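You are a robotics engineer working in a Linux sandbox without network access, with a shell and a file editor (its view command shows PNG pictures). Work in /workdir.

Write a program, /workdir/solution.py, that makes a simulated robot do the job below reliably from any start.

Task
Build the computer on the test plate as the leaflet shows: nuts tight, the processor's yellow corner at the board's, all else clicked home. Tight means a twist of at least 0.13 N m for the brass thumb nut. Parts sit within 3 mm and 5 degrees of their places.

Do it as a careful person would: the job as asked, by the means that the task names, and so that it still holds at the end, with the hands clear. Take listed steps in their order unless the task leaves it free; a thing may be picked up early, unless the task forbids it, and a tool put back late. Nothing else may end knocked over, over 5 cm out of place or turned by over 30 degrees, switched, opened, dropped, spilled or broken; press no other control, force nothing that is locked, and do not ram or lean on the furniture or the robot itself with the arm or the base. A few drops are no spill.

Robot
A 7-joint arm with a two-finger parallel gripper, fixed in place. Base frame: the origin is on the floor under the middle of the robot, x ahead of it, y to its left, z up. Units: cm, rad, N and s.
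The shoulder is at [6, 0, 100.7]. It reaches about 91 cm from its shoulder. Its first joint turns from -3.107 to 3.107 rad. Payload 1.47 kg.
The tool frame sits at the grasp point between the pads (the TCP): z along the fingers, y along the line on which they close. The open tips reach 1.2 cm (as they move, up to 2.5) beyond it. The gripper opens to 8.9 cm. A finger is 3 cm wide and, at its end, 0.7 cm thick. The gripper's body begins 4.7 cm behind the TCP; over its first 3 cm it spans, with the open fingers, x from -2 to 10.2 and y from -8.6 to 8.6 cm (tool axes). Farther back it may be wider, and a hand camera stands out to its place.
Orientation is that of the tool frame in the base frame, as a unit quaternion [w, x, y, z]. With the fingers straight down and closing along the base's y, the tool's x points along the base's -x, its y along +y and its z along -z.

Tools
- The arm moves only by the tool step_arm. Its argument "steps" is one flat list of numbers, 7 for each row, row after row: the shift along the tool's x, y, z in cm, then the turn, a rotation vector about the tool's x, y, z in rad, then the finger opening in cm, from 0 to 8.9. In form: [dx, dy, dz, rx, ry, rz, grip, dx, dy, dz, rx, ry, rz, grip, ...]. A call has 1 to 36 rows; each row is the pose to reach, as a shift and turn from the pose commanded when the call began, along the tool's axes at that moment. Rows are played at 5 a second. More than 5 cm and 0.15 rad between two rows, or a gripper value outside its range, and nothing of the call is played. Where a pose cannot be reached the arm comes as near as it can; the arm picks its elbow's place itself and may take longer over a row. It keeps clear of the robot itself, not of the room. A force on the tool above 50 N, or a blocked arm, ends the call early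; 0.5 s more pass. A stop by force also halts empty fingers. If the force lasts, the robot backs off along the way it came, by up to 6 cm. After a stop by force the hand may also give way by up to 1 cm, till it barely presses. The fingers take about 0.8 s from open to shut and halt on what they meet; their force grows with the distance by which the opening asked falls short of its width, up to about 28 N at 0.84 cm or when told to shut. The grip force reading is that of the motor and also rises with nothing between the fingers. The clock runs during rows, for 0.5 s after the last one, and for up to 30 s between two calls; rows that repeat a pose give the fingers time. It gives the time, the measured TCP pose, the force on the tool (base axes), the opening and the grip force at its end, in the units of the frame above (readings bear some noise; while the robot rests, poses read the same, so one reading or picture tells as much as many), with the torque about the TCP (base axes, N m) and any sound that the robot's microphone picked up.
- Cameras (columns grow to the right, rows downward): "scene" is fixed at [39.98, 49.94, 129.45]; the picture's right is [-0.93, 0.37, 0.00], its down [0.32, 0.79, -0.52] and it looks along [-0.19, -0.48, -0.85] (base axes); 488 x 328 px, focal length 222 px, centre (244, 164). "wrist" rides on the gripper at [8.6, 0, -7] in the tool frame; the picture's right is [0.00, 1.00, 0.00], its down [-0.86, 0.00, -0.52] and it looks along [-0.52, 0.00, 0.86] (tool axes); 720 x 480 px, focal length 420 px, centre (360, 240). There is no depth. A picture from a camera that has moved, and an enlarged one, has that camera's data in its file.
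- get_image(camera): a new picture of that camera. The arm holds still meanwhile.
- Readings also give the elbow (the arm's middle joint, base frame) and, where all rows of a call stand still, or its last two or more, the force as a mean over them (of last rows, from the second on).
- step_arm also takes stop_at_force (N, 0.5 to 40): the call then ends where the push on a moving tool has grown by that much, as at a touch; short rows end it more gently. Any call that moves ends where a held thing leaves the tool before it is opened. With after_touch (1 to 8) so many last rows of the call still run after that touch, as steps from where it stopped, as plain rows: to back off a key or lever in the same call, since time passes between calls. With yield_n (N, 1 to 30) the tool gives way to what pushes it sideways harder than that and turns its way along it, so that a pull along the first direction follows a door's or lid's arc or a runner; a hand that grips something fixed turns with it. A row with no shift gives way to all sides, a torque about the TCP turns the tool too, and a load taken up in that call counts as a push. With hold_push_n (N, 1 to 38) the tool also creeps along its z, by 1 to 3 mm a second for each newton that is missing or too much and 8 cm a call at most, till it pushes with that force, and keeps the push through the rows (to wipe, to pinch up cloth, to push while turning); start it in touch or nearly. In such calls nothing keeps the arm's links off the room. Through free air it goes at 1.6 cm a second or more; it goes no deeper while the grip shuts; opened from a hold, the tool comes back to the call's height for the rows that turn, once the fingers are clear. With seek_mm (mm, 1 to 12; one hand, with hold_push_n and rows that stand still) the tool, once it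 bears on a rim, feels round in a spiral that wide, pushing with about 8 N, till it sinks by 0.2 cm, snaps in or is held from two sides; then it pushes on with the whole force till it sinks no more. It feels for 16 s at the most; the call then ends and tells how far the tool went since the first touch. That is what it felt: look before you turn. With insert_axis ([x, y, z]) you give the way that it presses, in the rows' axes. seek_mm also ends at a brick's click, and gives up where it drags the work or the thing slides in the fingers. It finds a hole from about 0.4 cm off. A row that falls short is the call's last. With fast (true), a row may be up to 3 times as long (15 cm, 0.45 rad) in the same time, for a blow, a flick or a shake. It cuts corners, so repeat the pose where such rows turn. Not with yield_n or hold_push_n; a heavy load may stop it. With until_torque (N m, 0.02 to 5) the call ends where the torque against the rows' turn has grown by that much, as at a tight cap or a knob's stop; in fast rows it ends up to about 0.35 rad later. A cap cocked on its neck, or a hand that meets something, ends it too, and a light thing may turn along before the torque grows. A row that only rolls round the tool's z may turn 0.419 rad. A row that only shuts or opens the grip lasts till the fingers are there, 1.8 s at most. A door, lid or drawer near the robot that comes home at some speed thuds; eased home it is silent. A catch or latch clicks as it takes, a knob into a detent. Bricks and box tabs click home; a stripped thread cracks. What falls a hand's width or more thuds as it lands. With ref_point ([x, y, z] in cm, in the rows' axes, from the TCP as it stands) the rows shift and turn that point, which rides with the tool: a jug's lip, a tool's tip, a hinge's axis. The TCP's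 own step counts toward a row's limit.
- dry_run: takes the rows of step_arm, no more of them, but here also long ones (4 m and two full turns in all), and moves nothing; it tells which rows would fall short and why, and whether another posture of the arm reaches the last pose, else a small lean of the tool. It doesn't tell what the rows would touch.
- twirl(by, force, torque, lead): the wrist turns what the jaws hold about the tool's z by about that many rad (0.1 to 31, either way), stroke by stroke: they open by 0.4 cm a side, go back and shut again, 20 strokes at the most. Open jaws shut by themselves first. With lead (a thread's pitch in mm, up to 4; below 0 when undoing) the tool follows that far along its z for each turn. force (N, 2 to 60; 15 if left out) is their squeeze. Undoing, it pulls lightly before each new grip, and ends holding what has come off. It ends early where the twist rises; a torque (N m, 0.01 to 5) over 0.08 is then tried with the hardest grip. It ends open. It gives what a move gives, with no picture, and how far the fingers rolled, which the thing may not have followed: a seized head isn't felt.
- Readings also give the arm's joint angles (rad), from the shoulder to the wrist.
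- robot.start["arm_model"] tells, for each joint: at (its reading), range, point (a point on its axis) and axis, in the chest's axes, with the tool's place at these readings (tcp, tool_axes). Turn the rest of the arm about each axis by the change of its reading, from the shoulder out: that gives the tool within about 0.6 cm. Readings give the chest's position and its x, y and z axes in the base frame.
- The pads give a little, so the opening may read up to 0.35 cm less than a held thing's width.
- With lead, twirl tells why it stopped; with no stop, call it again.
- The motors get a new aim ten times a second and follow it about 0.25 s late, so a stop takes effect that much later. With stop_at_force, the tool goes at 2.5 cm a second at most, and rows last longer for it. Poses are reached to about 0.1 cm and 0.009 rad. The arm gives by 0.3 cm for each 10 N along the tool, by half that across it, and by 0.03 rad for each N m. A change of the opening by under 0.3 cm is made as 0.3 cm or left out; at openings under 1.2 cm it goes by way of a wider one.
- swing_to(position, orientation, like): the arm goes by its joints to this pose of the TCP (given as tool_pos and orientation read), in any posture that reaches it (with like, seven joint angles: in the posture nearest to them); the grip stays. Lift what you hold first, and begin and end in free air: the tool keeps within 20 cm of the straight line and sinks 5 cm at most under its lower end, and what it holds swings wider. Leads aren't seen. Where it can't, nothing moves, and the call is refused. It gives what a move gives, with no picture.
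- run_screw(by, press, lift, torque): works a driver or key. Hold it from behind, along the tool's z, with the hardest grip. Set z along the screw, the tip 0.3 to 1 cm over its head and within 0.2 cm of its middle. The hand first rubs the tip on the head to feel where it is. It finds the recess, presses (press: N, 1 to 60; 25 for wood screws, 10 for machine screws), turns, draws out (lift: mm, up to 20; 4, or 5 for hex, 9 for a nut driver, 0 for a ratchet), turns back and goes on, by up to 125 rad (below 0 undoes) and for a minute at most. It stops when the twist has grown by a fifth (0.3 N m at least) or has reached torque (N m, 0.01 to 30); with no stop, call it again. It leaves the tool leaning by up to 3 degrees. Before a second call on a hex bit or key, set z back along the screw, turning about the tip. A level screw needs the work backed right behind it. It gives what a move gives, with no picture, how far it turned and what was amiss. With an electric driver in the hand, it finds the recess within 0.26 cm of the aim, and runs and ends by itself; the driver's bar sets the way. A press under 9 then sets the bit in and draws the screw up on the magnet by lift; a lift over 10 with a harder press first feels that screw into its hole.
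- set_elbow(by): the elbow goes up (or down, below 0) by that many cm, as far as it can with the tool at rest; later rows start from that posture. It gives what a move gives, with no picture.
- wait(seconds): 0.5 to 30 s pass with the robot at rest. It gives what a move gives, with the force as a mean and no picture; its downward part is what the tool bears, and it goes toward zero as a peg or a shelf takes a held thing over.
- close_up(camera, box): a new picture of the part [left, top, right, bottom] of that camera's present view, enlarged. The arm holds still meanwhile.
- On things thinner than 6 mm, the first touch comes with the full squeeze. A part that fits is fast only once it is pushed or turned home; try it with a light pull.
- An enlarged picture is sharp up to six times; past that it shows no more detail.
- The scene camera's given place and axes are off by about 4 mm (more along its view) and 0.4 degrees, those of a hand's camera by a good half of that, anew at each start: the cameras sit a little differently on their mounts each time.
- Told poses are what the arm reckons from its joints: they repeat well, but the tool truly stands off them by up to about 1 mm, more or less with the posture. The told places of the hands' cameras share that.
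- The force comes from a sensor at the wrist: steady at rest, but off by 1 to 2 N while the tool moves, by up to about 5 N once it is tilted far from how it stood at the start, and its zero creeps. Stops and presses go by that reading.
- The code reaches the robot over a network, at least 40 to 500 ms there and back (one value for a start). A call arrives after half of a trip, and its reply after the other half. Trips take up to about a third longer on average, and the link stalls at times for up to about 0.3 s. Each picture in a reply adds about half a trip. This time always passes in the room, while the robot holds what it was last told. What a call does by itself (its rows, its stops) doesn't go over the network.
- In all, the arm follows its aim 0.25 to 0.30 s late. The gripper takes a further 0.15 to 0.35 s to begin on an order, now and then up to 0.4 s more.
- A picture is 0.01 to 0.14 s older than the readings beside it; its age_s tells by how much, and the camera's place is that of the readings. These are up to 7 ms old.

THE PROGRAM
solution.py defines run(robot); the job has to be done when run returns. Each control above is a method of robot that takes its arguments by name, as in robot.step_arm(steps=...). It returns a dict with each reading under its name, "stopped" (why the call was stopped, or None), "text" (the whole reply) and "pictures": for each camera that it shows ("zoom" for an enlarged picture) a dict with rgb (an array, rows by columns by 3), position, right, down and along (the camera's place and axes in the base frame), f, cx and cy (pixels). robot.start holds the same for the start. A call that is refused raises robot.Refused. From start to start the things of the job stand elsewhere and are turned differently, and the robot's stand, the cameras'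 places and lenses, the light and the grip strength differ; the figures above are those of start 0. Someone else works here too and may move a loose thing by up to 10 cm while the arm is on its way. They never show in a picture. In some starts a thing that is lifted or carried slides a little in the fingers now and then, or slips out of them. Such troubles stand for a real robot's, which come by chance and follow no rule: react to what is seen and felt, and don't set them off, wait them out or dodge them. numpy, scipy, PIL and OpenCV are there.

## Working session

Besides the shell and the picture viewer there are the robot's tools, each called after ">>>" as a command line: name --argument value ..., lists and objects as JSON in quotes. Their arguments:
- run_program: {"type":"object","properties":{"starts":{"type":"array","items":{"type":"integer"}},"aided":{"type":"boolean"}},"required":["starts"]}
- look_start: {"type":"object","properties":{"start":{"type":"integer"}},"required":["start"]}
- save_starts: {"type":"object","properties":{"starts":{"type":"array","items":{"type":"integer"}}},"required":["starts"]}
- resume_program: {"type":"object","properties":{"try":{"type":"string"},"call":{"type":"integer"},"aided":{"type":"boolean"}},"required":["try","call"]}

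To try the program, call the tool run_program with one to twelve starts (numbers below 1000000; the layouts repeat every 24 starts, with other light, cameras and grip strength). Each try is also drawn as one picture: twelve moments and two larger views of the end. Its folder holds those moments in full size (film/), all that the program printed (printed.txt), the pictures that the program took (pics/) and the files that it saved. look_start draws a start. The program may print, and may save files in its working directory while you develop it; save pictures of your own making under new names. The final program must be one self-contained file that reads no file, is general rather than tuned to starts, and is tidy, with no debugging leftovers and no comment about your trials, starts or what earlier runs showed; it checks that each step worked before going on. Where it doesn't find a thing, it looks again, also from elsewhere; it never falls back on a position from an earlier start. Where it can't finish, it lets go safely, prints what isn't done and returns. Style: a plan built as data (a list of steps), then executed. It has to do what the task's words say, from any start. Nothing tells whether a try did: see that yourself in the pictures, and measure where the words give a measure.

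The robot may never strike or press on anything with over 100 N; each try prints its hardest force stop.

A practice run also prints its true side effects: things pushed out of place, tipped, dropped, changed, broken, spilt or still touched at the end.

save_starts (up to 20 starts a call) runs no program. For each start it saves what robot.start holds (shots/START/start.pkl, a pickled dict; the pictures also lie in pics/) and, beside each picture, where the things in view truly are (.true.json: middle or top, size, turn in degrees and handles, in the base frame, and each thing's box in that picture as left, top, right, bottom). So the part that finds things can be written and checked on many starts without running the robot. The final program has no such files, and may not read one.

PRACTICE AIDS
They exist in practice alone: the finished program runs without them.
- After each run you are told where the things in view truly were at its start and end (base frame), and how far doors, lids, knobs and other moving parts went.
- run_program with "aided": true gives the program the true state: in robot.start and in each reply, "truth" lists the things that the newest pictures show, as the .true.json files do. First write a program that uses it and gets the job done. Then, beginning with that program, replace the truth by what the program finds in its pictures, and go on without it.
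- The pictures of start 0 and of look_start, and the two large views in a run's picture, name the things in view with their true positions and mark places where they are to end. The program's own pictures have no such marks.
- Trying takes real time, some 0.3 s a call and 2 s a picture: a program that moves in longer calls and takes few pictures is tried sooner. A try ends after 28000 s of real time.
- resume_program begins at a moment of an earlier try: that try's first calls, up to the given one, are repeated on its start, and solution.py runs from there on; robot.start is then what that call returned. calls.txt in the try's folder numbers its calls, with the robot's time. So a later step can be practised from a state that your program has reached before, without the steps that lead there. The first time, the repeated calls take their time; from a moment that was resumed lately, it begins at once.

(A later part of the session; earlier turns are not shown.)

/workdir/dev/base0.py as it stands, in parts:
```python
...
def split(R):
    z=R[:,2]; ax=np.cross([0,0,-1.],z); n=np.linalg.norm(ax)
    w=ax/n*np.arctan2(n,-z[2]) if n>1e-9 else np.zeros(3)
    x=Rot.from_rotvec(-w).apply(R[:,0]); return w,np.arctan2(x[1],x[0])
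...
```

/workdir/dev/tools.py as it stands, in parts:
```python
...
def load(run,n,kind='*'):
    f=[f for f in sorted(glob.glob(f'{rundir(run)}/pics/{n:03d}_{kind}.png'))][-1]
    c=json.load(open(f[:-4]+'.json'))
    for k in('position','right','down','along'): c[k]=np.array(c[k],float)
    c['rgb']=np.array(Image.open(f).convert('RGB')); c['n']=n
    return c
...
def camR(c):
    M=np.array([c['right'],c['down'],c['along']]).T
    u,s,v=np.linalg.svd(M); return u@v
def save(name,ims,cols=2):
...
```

>>> run_program --starts '[48,49,50,52,54,55,56,61,64,65,69,71]' --aided true

```text
start 48: the program ran to its end; ended at 45 s after 33 calls; force stops 0; side effects: none; picture: runs/017_start48/film.png
truly, at the start (base frame, cm): test plate middle [64.4, 27.6, 75.5], turned -91.0 degrees; motherboard middle [62.5, 56.0, 78.1], turned -108.0 degrees; processor middle [60.8, -4.6, 76.0], turned -94.0 degrees; brass thumb nut middle [46.4, 25.4, 75.0], turned -112.0 degrees; brass thumb nut middle [48.7, 36.8, 75.0], turned 104.0 degrees; brass thumb nut middle [45.7, 15.8, 75.0], turned 26.0 degrees; brass thumb nut middle [50.3, 11.6, 75.0], turned -136.0 degrees; coin cell middle [66.8, -5.0, 76.0], turned -94.0 degrees; heat sink middle [47.2, 4.8, 75.5], turned -1.0 degrees; processor fan middle [48.3, -11.8, 74.7], turned 123.0 degrees; red memory module middle [60.8, 6.4, 76.4], turned -94.0 degrees; red memory module middle [64.8, 6.1, 76.4], turned -94.0 degrees; yellow power module middle [65.1, -10.7, 74.9], turned -94.0 degrees; purple licence dongle middle [72.5, -5.4, 76.9], turned -94.0 degrees; blue graphics card middle [72.8, 5.6, 77.7], turned 176.0 degrees
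truly, at the end (base frame, cm): test plate middle [64.4, 27.6, 75.5], turned -91.0 degrees; motherboard middle [62.5, 56.0, 78.1], turned -108.0 degrees; brass thumb nut middle [46.4, 25.4, 75.0], turned -112.0 degrees; brass thumb nut middle [48.7, 36.8, 75.0], turned 104.0 degrees; coin cell middle [66.8, -5.0, 76.0], turned -94.0 degrees; red memory module middle [64.8, 6.1, 76.4], turned -94.0 degrees; yellow power module middle [65.1, -10.7, 74.9], turned -94.0 degrees; purple licence dongle middle [72.5, -5.4, 76.9], turned -94.0 degrees; blue graphics card middle [72.8, 5.6, 77.7], turned 176.0 degrees; leaflet middle [91.5, 32.9, 87.3], turned -99.0 degrees

start 49: the program ran to its end; ended at 52 s after 33 calls; force stops 0; side effects: none; picture: runs/017_start49/film.png
truly, at the start (base frame, cm): test plate middle [68.6, 28.5, 75.5], turned -173.0 degrees; motherboard middle [65.1, 54.8, 78.1], turned -102.0 degrees; processor middle [66.5, -4.0, 76.0], turned -90.0 degrees; brass thumb nut middle [49.7, 36.7, 75.0], turned 106.0 degrees; brass thumb nut middle [52.1, 26.0, 75.0], turned -48.0 degrees; brass thumb nut middle [52.1, 16.1, 75.0], turned 38.0 degrees; coin cell middle [72.5, -3.9, 76.0], turned -90.0 degrees; heat sink middle [56.5, 6.7, 75.5], turned 38.0 degrees; processor fan middle [56.4, -11.1, 74.7], turned -60.0 degrees; red memory module middle [65.7, 7.0, 76.4], turned -90.0 degrees; red memory module middle [69.7, 7.0, 76.4], turned -90.0 degrees; yellow power module middle [72.3, -10.0, 74.9], turned -63.0 degrees; purple licence dongle middle [78.2, -3.9, 76.9], turned -90.0 degrees; blue graphics card middle [77.7, 7.1, 77.7], turned -180.0 degrees
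truly, at the end (base frame, cm): test plate middle [68.6, 28.5, 75.5], turned -173.0 degrees; motherboard middle [65.1, 54.8, 78.1], turned -102.0 degrees; processor middle [66.5, -4.0, 76.0], turned -90.0 degrees; heat sink middle [56.5, 6.7, 75.5], turned 38.0 degrees; processor fan middle [56.4, -11.1, 74.7], turned -60.0 degrees; red memory module middle [65.7, 7.0, 76.4], turned -90.0 degrees; red memory module middle [69.7, 7.0, 76.4], turned -90.0 degrees; yellow power module middle [72.3, -10.0, 74.9], turned -63.0 degrees; purple licence dongle middle [78.2, -3.9, 76.9], turned -90.0 degrees; blue graphics card middle [77.7, 7.1, 77.7], turned -180.0 degrees
truly, parts that move: spares box inner wall turns from 90 (shut) to 0 (open) degrees: 0 at the start, 0 to 0 on the way, 0 at the end

start 50: the program ran to its end; ended at 59 s after 33 calls; force stops 0; side effects: none; picture: runs/017_start50/film.png
truly, at the start (base frame, cm): test plate middle [59.1, 32.8, 75.5], turned 90.0 degrees; motherboard middle [55.8, 62.1, 78.1], turned -87.0 degrees; processor middle [57.3, -0.9, 76.0], turned -98.0 degrees; brass thumb nut middle [51.3, 48.3, 75.0], turned -34.0 degrees; brass thumb nut middle [36.6, 22.4, 75.0], turned -13.0 degrees; brass thumb nut middle [41.8, 37.3, 75.0], turned 62.0 degrees; brass thumb nut middle [42.2, 30.1, 75.0], turned 20.0 degrees; coin cell middle [63.3, -1.7, 76.0], turned -98.0 degrees; heat sink middle [46.2, -2.6, 75.5], turned -68.0 degrees; processor fan middle [40.9, 9.2, 74.7], turned 13.0 degrees; red memory module middle [58.1, 10.1, 76.4], turned -98.0 degrees; red memory module middle [62.1, 9.5, 76.4], turned -98.0 degrees; yellow power module middle [63.9, -7.0, 75.0], turned -98.0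 degrees; purple licence dongle middle [68.9, -2.5, 76.9], turned -98.0 degrees; blue graphics card middle [69.9, 8.5, 77.7], turned 172.0 degrees
truly, at the end (base frame, cm): test plate middle [59.1, 32.8, 75.5], turned 90.0 degrees; motherboard middle [55.8, 62.1, 78.1], turned -87.0 degrees; processor middle [57.3, -0.9, 76.0], turned -98.0 degrees; brass thumb nut middle [51.3, 48.3, 75.0], turned -34.0 degrees; heat sink middle [46.2, -2.6, 75.5], turned -68.0 degrees; processor fan middle [40.9, 9.2, 74.7], turned 13.0 degrees; red memory module middle [58.1, 10.1, 76.4], turned -98.0 degrees; red memory module middle [62.1, 9.5, 76.4], turned -98.0 degrees; yellow power module middle [63.9, -7.0, 75.0], turned -98.0 degrees; blue graphics card middle [69.9, 8.5, 77.7], turned 172.0 degrees; leaflet middle [84.0, 41.7, 87.3], turned -93.0 degrees
truly, parts that move: spares box right front ear turns from 90 (shut) to 0 (open) degrees: -0 at the start, -0 to -0 on the way, -0 at the end; spares box inner wall turns from 90 (shut) to 0 (open) degrees: 0 at the start, 0 to 0 on the way, 0 at the end

start 52: the program ran to its end; ended at 50 s after 33 calls; force stops 0; side effects: none; picture: runs/017_start52/film.png
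truly, at the start (base frame, cm): test plate middle [59.4, 38.7, 75.5], turned -177.0 degrees; motherboard middle [44.5, 65.0, 78.1], turned -88.0 degrees; processor middle [56.4, 3.2, 76.0], turned -95.0 degrees; brass thumb nut middle [35.0, 43.8, 75.0], turned -102.0 degrees; brass thumb nut middle [36.0, 34.1, 75.0], turned 119.0 degrees; brass thumb nut middle [43.7, 27.6, 75.0], turned 52.0 degrees; brass thumb nut middle [39.6, 25.3, 75.0], turned -55.0 degrees; coin cell middle [62.4, 2.7, 76.0], turned -95.0 degrees; heat sink middle [42.7, 13.2, 75.5], turned 178.0 degrees; processor fan middle [43.1, 5.4, 74.7], turned 8.0 degrees; red memory module middle [56.7, 14.2, 76.4], turned -95.0 degrees; red memory module middle [60.6, 13.9, 76.4], turned -95.0 degrees; yellow power module middle [42.3, 38.6, 74.6], turned 137.0 degrees; purple licence dongle middle [68.1, 2.2, 76.9], turned -95.0 degrees; blue graphics card middle [68.6, 13.2, 77.7], turned 175.0 degrees; relay middle [42.1, -9.9, 75.1], turned -87.0 degrees
truly, at the end (base frame, cm): test plate middle [59.4, 38.7, 75.5], turned -177.0 degrees; motherboard middle [44.5, 65.0, 78.1], turned -88.0 degrees; brass thumb nut middle [35.0, 43.8, 75.0], turned -102.0 degrees; yellow power module middle [42.3, 38.6, 74.6], turned 137.0 degrees
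truly, parts that move: spares box right front ear turns from 90 (shut) to 0 (open) degrees: -0 at the start, -0 to -0 on the way, -0 at the end; spares box right side turns from 90 (shut) to 0 (open) degrees: 0 at the start, 0 to 0 on the way, 0 at the end

start 54: the program ran to its end; ended at 47 s after 33 calls; force stops 0; side effects: none; picture: runs/017_start54/film.png
truly, at the start (base frame, cm): test plate middle [67.0, -0.7, 75.5], turned -133.0 degrees; motherboard middle [87.3, 21.7, 78.1], turned -143.0 degrees; processor middle [43.0, -24.6, 76.0], turned -135.0 degrees; brass thumb nut middle [66.3, 18.7, 75.0], turned 28.0 degrees; brass thumb nut middle [41.3, 1.3, 75.0], turned 158.0 degrees; brass thumb nut middle [51.8, 7.9, 75.0], turned -104.0 degrees; coin cell middle [47.2, -28.9, 76.0], turned -135.0 degrees; heat sink middle [41.7, -9.0, 75.5], turned -158.0 degrees; processor fan middle [32.0, -12.9, 74.7], turned -136.0 degrees; red memory module middle [50.3, -16.4, 76.4], turned -135.0 degrees; red memory module middle [53.1, -19.3, 76.4], turned -135.0 degrees; yellow power module middle [63.9, -44.4, 74.6], turned 32.0 degrees; purple licence dongle middle [51.2, -33.0, 76.9], turned -135.0 degrees; blue graphics card middle [58.7, -24.9, 77.7], turned 135.0 degrees; fuse pack middle [27.6, -27.2, 74.9], turned -139.0 degrees; sensor pack middle [32.4, -32.0, 75.1], turned -133.0 degrees
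truly, at the end (base frame, cm): test plate middle [67.0, -0.7, 75.5], turned -133.0 degrees; motherboard middle [87.3, 21.7, 78.1], turned -143.0 degrees; processor middle [43.0, -24.6, 76.0], turned -135.0 degrees; heat sink middle [41.7, -9.0, 75.5], turned -158.0 degrees; processor fan middle [32.0, -12.9, 74.7], turned -136.0 degrees; red memory module middle [50.3, -16.4, 76.4], turned -135.0 degrees; red memory module middle [53.1, -19.3, 76.4], turned -135.0 degrees; yellow power module middle [63.9, -44.4, 74.6], turned 32.0 degrees; blue graphics card middle [58.7, -24.9, 77.7], turned 135.0 degrees
truly, parts that move: spares box inner wall turns from 90 (shut) to 0 (open) degrees: 0 at the start, 0 to 0 on the way, 0 at the end; spares box left front ear turns from 90 (shut) to 0 (open) degrees: -0 at the start, -0 to -0 on the way, -0 at the end; spares box front wall turns from 90 (shut) to 0 (open) degrees: -0 at the start, -0 to -0 on the way, -0 at the end

start 55: the program ran to its end; ended at 56 s after 33 calls; force stops 0; side effects: none; picture: runs/017_start55/film.png
truly, at the start (base frame, cm): test plate middle [61.6, 32.5, 75.5], turned -90.0 degrees; motherboard middle [58.4, 63.5, 78.1], turned -89.0 degrees; processor middle [63.6, -4.0, 76.0], turned -85.0 degrees; brass thumb nut middle [47.1, 44.6, 75.0], turned 159.0 degrees; brass thumb nut middle [42.1, 41.5, 75.0], turned 91.0 degrees; brass thumb nut middle [47.6, 23.9, 75.0], turned 29.0 degrees; brass thumb nut middle [44.1, 32.8, 75.0], turned -33.0 degrees; heat sink middle [45.5, 15.8, 75.5], turned -83.0 degrees; processor fan middle [47.1, -3.8, 74.7], turned -152.0 degrees; red memory module middle [62.1, 6.9, 76.4], turned -85.0 degrees; red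 memory module middle [66.1, 7.2, 76.4], turned -85.0 degrees; yellow power module middle [79.6, 27.7, 74.6], turned -23.0 degrees; purple licence dongle middle [75.3, -3.1, 76.9], turned -85.0 degrees; blue graphics card middle [74.0, 7.8, 77.7], turned -175.0 degrees
truly, at the end (base frame, cm): test plate middle [61.6, 32.5, 75.5], turned -90.0 degrees; motherboard middle [58.4, 63.5, 78.1], turned -89.0 degrees; processor middle [63.6, -4.0, 76.0], turned -85.0 degrees; heat sink middle [45.5, 15.8, 75.5], turned -83.0 degrees; processor fan middle [47.1, -3.8, 74.7], turned -152.0 degrees; red memory module middle [62.1, 6.9, 76.4], turned -85.0 degrees; red memory module middle [66.1, 7.2, 76.4], turned -85.0 degrees; yellow power module middle [79.6, 27.7, 74.6], turned -23.0 degrees; purple licence dongle middle [75.3, -3.1, 76.9], turned -85.0 degrees; blue graphics card middle [74.0, 7.8, 77.7], turned -175.0 degrees
truly, parts that move: spares box right front ear turns from 90 (shut) to 0 (open) degrees: -0 at the start, -0 to -0 on the way, -0 at the end; spares box inner wall turns from 90 (shut) to 0 (open) degrees: 0 at the start, 0 to 0 on the way, 0 at the end

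start 56: the program ran to its end; ended at 56 s after 33 calls; force stops 0; side effects: none; picture: runs/017_start56/film.png
truly, at the start (base frame, cm): test plate middle [67.5, 25.9, 75.5], turned 2.0 degrees; motherboard middle [62.8, 52.1, 78.1], turned -96.0 degrees; processor middle [60.0, -6.0, 76.0], turned -95.0 degrees; brass thumb nut middle [44.6, 34.8, 75.0], turned -88.0 degrees; brass thumb nut middle [52.3, 31.5, 75.0], turned -86.0 degrees; brass thumb nut middle [50.9, 24.3, 75.0], turned -157.0 degrees; brass thumb nut middle [42.8, 16.1, 75.0], turned -117.0 degrees; coin cell middle [66.0, -6.5, 76.0], turned -95.0 degrees; heat sink middle [48.5, -3.0, 75.5], turned -49.0 degrees; processor fan middle [52.1, -16.1, 74.7], turned 71.0 degrees; red memory module middle [60.2, 5.0, 76.4], turned -95.0 degrees; red memory module middle [64.2, 4.7, 76.4], turned -95.0 degrees; yellow power module middle [50.5, 12.9, 74.6], turned -151.0 degrees; blue graphics card middle [72.2, 4.0, 77.7], turned 175.0 degrees; parts holder middle [66.1, 1.3, 75.3], turned -95.0 degrees
truly, at the end (base frame, cm): test plate middle [67.5, 25.9, 75.5], turned 2.0 degrees; motherboard middle [62.8, 52.1, 78.1], turned -96.0 degrees; processor middle [60.0, -6.0, 76.0], turned -95.0 degrees; heat sink middle [48.5, -3.0, 75.5], turned -49.0 degrees; processor fan middle [52.1, -16.1, 74.7], turned 71.0 degrees; red memory module middle [60.2, 5.0, 76.4], turned -95.0 degrees; red memory module middle [64.2, 4.7, 76.4], turned -95.0 degrees; yellow power module middle [50.5, 12.9, 74.6], turned -151.0 degrees; blue graphics card middle [72.2, 4.0, 77.7], turned 175.0 degrees
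truly, parts that move: spares box inner wall turns from 90 (shut) to 0 (open) degrees: 0 at the start, 0 to 0 on the way, 0 at the end; spares box right front ear turns from 90 (shut) to 0 (open) degrees: -0 at the start, -0 to -0 on the way, -0 at the end

start 61: the program ran to its end; ended at 50 s after 33 calls; force stops 0; side effects: none; picture: runs/017_start61/film.png
truly, at the start (base frame, cm): test plate middle [54.7, 43.8, 75.5], turned 177.0 degrees; motherboard middle [56.2, 71.2, 78.1], turned -105.0 degrees; processor middle [50.1, 10.7, 76.0], turned -87.0 degrees; brass thumb nut middle [35.2, 53.3, 75.0], turned -163.0 degrees; brass thumb nut middle [36.7, 59.2, 75.0], turned 61.0 degrees; brass thumb nut middle [32.7, 40.2, 75.0], turned -120.0 degrees; brass thumb nut middle [37.6, 37.3, 75.0], turned 80.0 degrees; coin cell middle [56.0, 11.1, 76.0], turned -87.0 degrees; heat sink middle [39.7, 25.2, 75.5], turned -124.0 degrees; processor fan middle [37.3, 10.6, 74.7], turned -31.0 degrees; red memory module middle [48.7, 21.7, 76.4], turned -87.0 degrees; red memory module middle [52.7, 21.9, 76.4], turned -87.0 degrees; yellow power module middle [73.3, 10.7, 74.6], turned -68.0 degrees; purple licence dongle middle [61.7, 11.4, 76.9], turned -87.0 degrees; blue graphics card middle [60.7, 22.4, 77.7], turned -177.0 degrees; relay middle [37.1, -4.9, 75.1], turned -87.0 degrees
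truly, at the end (base frame, cm): test plate middle [54.7, 43.8, 75.5], turned 177.0 degrees; motherboard middle [56.2, 71.2, 78.1], turned -105.0 degrees; processor middle [50.1, 10.7, 76.0], turned -87.0 degrees; brass thumb nut middle [35.2, 53.3, 75.0], turned -163.0 degrees; brass thumb nut middle [36.7, 59.2, 75.0], turned 61.0 degrees; brass thumb nut middle [32.7, 40.2, 75.0], turned -120.0 degrees; brass thumb nut middle [37.6, 37.3, 75.0], turned 80.0 degrees; heat sink middle [39.7, 25.2, 75.5], turned -124.0 degrees; processor fan middle [37.3, 10.6, 74.7], turned -31.0 degrees; red memory module middle [48.7, 21.7, 76.4], turned -87.0 degrees; red memory module middle [52.7, 21.9, 76.4], turned -87.0 degrees; leaflet middle [83.5, 38.4, 87.3], turned -87.0 degrees
truly, parts that move: spares box right side turns from 90 (shut) to 0 (open) degrees: 0 at the start, 0 to 0 on the way, 0 at the end

start 64: the program ran to its end; ended at 48 s after 33 calls; force stops 0; side effects: none; picture: runs/017_start64/film.png
truly, at the start (base frame, cm): test plate middle [63.6, 22.4, 75.5], turned -175.0 degrees; motherboard middle [63.8, 49.4, 78.1], turned -72.0 degrees; processor middle [58.3, -12.5, 76.0], turned -91.0 degrees; brass thumb nut middle [46.8, 35.9, 75.0], turned -150.0 degrees; brass thumb nut middle [42.9, 27.0, 75.0], turned 21.0 degrees; brass thumb nut middle [47.1, 22.3, 75.0], turned 168.0 degrees; brass thumb nut middle [40.2, 4.9, 75.0], turned -55.0 degrees; heat sink middle [48.4, 4.4, 75.5], turned -147.0 degrees; processor fan middle [49.8, -13.9, 74.7], turned 55.0 degrees; red memory module middle [57.8, -1.5, 76.4], turned -91.0 degrees; red memory module middle [61.8, -1.6, 76.4], turned -91.0 degrees; yellow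 power module middle [78.9, -9.9, 74.6], turned 121.0 degrees; purple licence dongle middle [70.0, -12.8, 76.9], turned -91.0 degrees; blue graphics card middle [69.8, -1.7, 77.7], turned 179.0 degrees
truly, at the end (base frame, cm): test plate middle [63.6, 22.4, 75.5], turned -175.0 degrees; motherboard middle [63.8, 49.4, 78.1], turned -72.0 degrees; processor middle [58.3, -12.5, 76.0], turned -91.0 degrees; heat sink middle [48.4, 4.4, 75.5], turned -147.0 degrees; processor fan middle [49.8, -13.9, 74.7], turned 55.0 degrees; red memory module middle [57.8, -1.5, 76.4], turned -91.0 degrees; red memory module middle [61.8, -1.6, 76.4], turned -91.0 degrees; yellow power module middle [78.9, -9.9, 74.6], turned 121.0 degrees; blue graphics card middle [69.8, -1.7, 77.7], turned 179.0 degrees; leaflet middle [93.5, 34.1, 87.3], turned -99.0 degrees
truly, parts that move: spares box inner wall turns from 90 (shut) to 0 (open) degrees: 0 at the start, 0 to 0 on the way, 0 at the end

start 65: the program ran to its end; ended at 57 s after 33 calls; force stops 0; side effects: none; picture: runs/017_start65/film.png
truly, at the start (base frame, cm): test plate middle [47.9, 32.9, 75.5], turned -96.0 degrees; motherboard middle [56.4, 59.9, 78.1], turned -94.0 degrees; processor middle [46.2, -2.4, 76.0], turned -102.0 degrees; coin cell middle [52.0, -3.7, 76.0], turned -102.0 degrees; heat sink middle [32.0, 13.2, 75.5], turned -122.0 degrees; processor fan middle [79.1, 2.0, 74.7], turned 124.0 degrees; red memory module middle [47.8, 8.5, 76.4], turned -102.0 degrees; red memory module middle [51.7, 7.6, 76.4], turned -102.0 degrees; yellow power module middle [37.6, 2.4, 74.6], turned 155.0 degrees; purple licence dongle middle [57.6, -4.9, 76.9], turned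 -102.0 degrees; blue graphics card middle [59.5, 6.0, 77.7], turned 168.0 degrees; parts holder middle [53.2, 4.0, 75.3], turned -102.0 degrees; leaflet middle [80.9, 34.1, 87.3], turned -89.0 degrees; sensor pack middle [50.5, -14.7, 75.1], turned -88.0 degrees; fuse pack middle [43.8, -14.7, 74.9], turned -94.0 degrees; bulb pack middle [57.2, -14.7, 75.0], turned -92.0 degrees
truly, at the end (base frame, cm): test plate middle [47.9, 32.9, 75.5], turned -96.0 degrees; motherboard middle [56.4, 59.9, 78.1], turned -94.0 degrees; processor middle [46.2, -2.4, 76.0], turned -102.0 degrees; brass thumb nut middle [42.9, 58.3, 75.0], turned -164.0 degrees; heat sink middle [32.0, 13.2, 75.5], turned -122.0 degrees; processor fan middle [79.1, 2.0, 74.7], turned 124.0 degrees; red memory module middle [47.8, 8.5, 76.4], turned -102.0 degrees; red memory module middle [51.7, 7.6, 76.4], turned -102.0 degrees; yellow power module middle [37.6, 2.4, 74.6], turned 155.0 degrees; purple licence dongle middle [57.6, -4.9, 76.9], turned -102.0 degrees; blue graphics card middle [59.5, 6.0, 77.7], turned 168.0 degrees; leaflet middle [80.9, 34.1, 87.3], turned -89.0 degrees
truly, parts that move: spares box right front ear turns from 90 (shut) to 0 (open) degrees: -0 at the start, -0 to -0 on the way, -0 at the end; spares box front wall turns from 90 (shut) to 0 (open) degrees: -0 at the start, -0 to -0 on the way, -0 at the end; spares box wall top turns from 90 (shut) to 0 (open) degrees: -0 at the start, -0 to -0 on the way, -0 at the end; spares box inner wall turns from 90 (shut) to 0 (open) degrees: 0 at the start, 0 to 0 on the way, 0 at the end; spares box left front ear turns from 90 (shut) to 0 (open) degrees: -0 at the start, -0 to -0 on the way, -0 at the end

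start 69: the program ran to its end; ended at 60 s after 33 calls; force stops 0; side effects: none; picture: runs/017_start69/film.png
truly, at the start (base frame, cm): test plate middle [68.5, 34.1, 75.5], turned -89.0 degrees; motherboard middle [63.3, 61.3, 78.1], turned -70.0 degrees; processor middle [62.0, 1.3, 76.0], turned -91.0 degrees; brass thumb nut middle [54.0, 41.0, 75.0], turned 75.0 degrees; brass thumb nut middle [53.8, 36.8, 75.0], turned -65.0 degrees; brass thumb nut middle [52.7, 27.9, 75.0], turned -44.0 degrees; brass thumb nut middle [48.3, 16.4, 75.0], turned 179.0 degrees; coin cell middle [68.0, 1.1, 76.0], turned -91.0 degrees; heat sink middle [52.7, 7.2, 75.5], turned 59.0 degrees; processor fan middle [54.6, -6.9, 74.7], turned 82.0 degrees; red memory module middle [61.6, 12.3, 76.4], turned -91.0 degrees; red memory module middle [65.6, 12.2, 76.4], turned -91.0 degrees; yellow power module middle [85.6, 2.4, 74.6], turned -41.0 degrees; purple licence dongle middle [73.7, 1.0, 76.9], turned -91.0 degrees; blue graphics card middle [73.6, 12.0, 77.7], turned 179.0 degrees
truly, at the end (base frame, cm): test plate middle [68.5, 34.1, 75.5], turned -89.0 degrees; motherboard middle [63.3, 61.3, 78.1], turned -70.0 degrees; processor middle [62.0, 1.3, 76.0], turned -91.0 degrees; heat sink middle [52.7, 7.2, 75.5], turned 59.0 degrees; processor fan middle [54.6, -6.9, 74.7], turned 82.0 degrees; red memory module middle [61.6, 12.3, 76.4], turned -91.0 degrees; red memory module middle [65.6, 12.2, 76.4], turned -91.0 degrees; yellow power module middle [85.6, 2.4, 74.6], turned -41.0 degrees; purple licence dongle middle [73.7, 1.0, 76.9], turned -91.0 degrees; blue graphics card middle [73.6, 12.0, 77.7], turned 179.0 degrees
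truly, parts that move: spares box inner wall turns from 90 (shut) to 0 (open) degrees: 0 at the start, 0 to 0 on the way, 0 at the end; spares box right front ear turns from 90 (shut) to 0 (open) degrees: -0 at the start, -0 to -0 on the way, -0 at the end

start 71: the program ran to its end; ended at 56 s after 33 calls; force stops 0; side effects: none; picture: runs/017_start71/film.png
truly, at the start (base frame, cm): test plate middle [53.7, 42.5, 75.5], turned 99.0 degrees; motherboard middle [56.0, 67.7, 78.1], turned -90.0 degrees; processor middle [50.2, 6.9, 76.0], turned -89.0 degrees; brass thumb nut middle [35.3, 60.5, 75.0], turned 4.0 degrees; brass thumb nut middle [40.5, 58.8, 75.0], turned -69.0 degrees; coin cell middle [56.2, 7.0, 76.0], turned -89.0 degrees; heat sink middle [39.3, 17.3, 75.5], turned 45.0 degrees; processor fan middle [74.5, 4.0, 74.7], turned 115.0 degrees; red memory module middle [49.3, 17.9, 76.4], turned -89.0 degrees; red memory module middle [53.3, 18.0, 76.4], turned -89.0 degrees; yellow power module middle [57.3, 12.7, 75.4], turned -111.0 degrees; purple licence dongle middle [61.9, 7.1, 76.9], turned -89.0 degrees; blue graphics card middle [61.3, 18.1, 77.7], turned -179.0 degrees; fuse pack middle [43.8, -4.7, 74.9], turned -94.0 degrees; sensor pack middle [50.5, -4.7, 75.1], turned -88.0 degrees; relay middle [37.1, -4.9, 75.1], turned -87.0 degrees
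truly, at the end (base frame, cm): test plate middle [53.7, 42.5, 75.5], turned 99.0 degrees; motherboard middle [56.0, 67.7, 78.1], turned -90.0 degrees; processor middle [50.2, 6.9, 76.0], turned -89.0 degrees; brass thumb nut middle [35.3, 60.5, 75.0], turned 4.0 degrees; brass thumb nut middle [40.5, 58.8, 75.0], turned -69.0 degrees; processor fan middle [74.5, 4.0, 74.7], turned 115.0 degrees; red memory module middle [49.3, 17.9, 76.4], turned -89.0 degrees; red memory module middle [53.3, 18.0, 76.4], turned -89.0 degrees; yellow power module middle [57.3, 12.7, 75.4], turned -111.0 degrees; blue graphics card middle [61.3, 18.1, 77.7], turned -179.0 degrees; leaflet middle [82.6, 46.3, 87.3], turned -103.0 degrees
truly, parts that move: spares box inner wall turns from 90 (shut) to 0 (open) degrees: 0 at the start, 0 to 0 on the way, 0 at the end; spares box right side turns from 90 (shut) to 0 (open) degrees: 0 at the start, 0 to 0 on the way, 0 at the end; spares box left front ear turns from 90 (shut) to 0 (open) degrees: -0 at the start, -0 to -0 on the way, -0 at the end
```

```bash
cd /workdir
cat > dev/data.py <<'E'
from tools import *
import pickle
SETS={int(f.split('start')[1].split('/')[0]):f for f in sorted(glob.glob('/workdir/runs/01[67]_*/data.pkl'))}
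def data(s): return pickle.load(open(SETS[s],'rb'))
def truths(L):
    T={}
    for d in L:
        for t in d['truth']: T[(t['name'],tuple(t['centre']))]=t
    return list(T.values())
E
cd dev; python3 - <<'E'
from data import *
ims=[]
for s in SETS:
    L=data(s); ims.append(cv2.resize(L[1]['pic']['rgb'],None,fx=.5,fy=.5,interpolation=cv2.INTER_AREA))
    M=[]
    for d in L:
        q=d['orientation']; R=Rot.from_quat([*q[1:],q[0]]).as_matrix(); c=d['pic']; C=camR({k:np.array(c[k]) for k in('right','down','along')})
        M.append(np.r_[R.T@(np.array(c['position'])-d['tool_pos']),Rot.from_matrix((R.T@C)@np.array([[0,1,0],[-.8558,0,-.5173],[-.5173,0,.8558]])).as_rotvec()*1000])
    print(s,np.mean(M,0),np.std(M,0),[(t['centre'],t.get('size'),t.get('yaw'),t.get('tilt'),t.get('foot_top_z')) for t in truths(L) if 'leaf' in t['name'] or 'rest' in t['name']][:1])
save('a',ims,4)
E
```

```text
58 [ 8.561 -0.019 -7.044  1.     0.443 -0.346] [0.043 0.032 0.03  1.254 0.964 1.014] [([84.7, 34.6, 87.3], [42.0, 19.3, 26.5], -97.0, 0, [74.0, 100.5])]
59 [ 8.556 -0.029 -7.043 -0.162  0.48   0.692] [0.031 0.042 0.019 1.077 0.743 0.664] []
48 [ 8.581 -0.037 -7.014  0.128  0.31  -0.762] [0.043 0.073 0.033 1.681 0.861 1.366] [([91.5, 32.9, 87.3], [42.0, 19.3, 26.5], -99.0, 0, [74.0, 100.5])]
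49 [ 8.577 -0.019 -7.023 -0.482  0.407  0.738] [0.034 0.052 0.023 0.887 0.718 0.764] [([100.8, 29.5, 87.3], [42.0, 19.3, 26.5], -94.0, 0, [74.0, 100.5])]
50 [ 8.582  0.027 -7.036  0.228  0.661 -0.48 ] [0.03  0.065 0.037 1.285 0.834 1.539] [([84.0, 41.7, 87.3], [42.0, 19.3, 26.5], -93.0, 0, [74.0, 100.5])]
52 [ 8.598  0.056 -7.012 -0.167 -0.434  2.349] [0.044 0.071 0.026 1.883 1.402 1.978] [([86.0, 34.3, 87.3], [42.0, 19.3, 26.5], -93.0, 0, [74.0, 100.5])]
54 [ 8.538 -0.036 -7.066 -0.101 -0.499 -1.245] [0.039 0.051 0.038 1.31  1.603 0.803] [([89.0, -22.0, 87.3], [42.0, 19.3, 26.5], -134.0, 0, [74.0, 100.5])]
55 [ 8.582  0.02  -7.008  0.106 -0.336 -0.515] [0.042 0.062 0.029 1.201 1.564 1.071] [([94.3, 23.3, 87.3], [42.0, 19.3, 26.5], -90.0, 0, [74.0, 100.5])]
56 [ 8.578 -0.05  -7.019 -0.498  0.44  -0.579] [0.035 0.055 0.034 1.05  0.847 0.88 ] [([94.5, 24.9, 87.3], [42.0, 19.3, 26.5], -88.0, 0, [74.0, 100.5])]
61 [ 8.581  0.024 -7.013 -0.093 -0.024 -1.126] [0.035 0.047 0.031 1.556 1.61  0.804] [([83.5, 38.4, 87.3], [42.0, 19.3, 26.5], -87.0, 0, [74.0, 100.5])]
64 [ 8.555 -0.043 -7.033 -0.062 -0.257 -0.705] [0.036 0.06  0.025 1.367 1.332 0.7  ] [([93.5, 34.1, 87.3], [42.0, 19.3, 26.5], -99.0, 0, [74.0, 100.5])]
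65 [ 8.57   0.041 -7.011 -0.249  0.116  1.59 ] [0.049 0.07  0.036 2.25  2.441 0.86 ] [([80.9, 34.1, 87.3], [42.0, 19.3, 26.5], -89.0, 0, [74.0, 100.5])]
69 [ 8.588 -0.049 -7.016 -0.479  0.529 -0.451] [0.058 0.072 0.037 2.524 1.575 1.443] [([97.8, 42.7, 87.3], [42.0, 19.3, 26.5], -82.0, 0, [74.0, 100.5])]
71 [ 8.581 -0.005 -7.006  0.697 -0.167 -0.736] [0.045 0.068 0.047 1.19  1.316 1.69 ] [([82.6, 46.3, 87.3], [42.0, 19.3, 26.5], -103.0, 0, [74.0, 100.5])]
```

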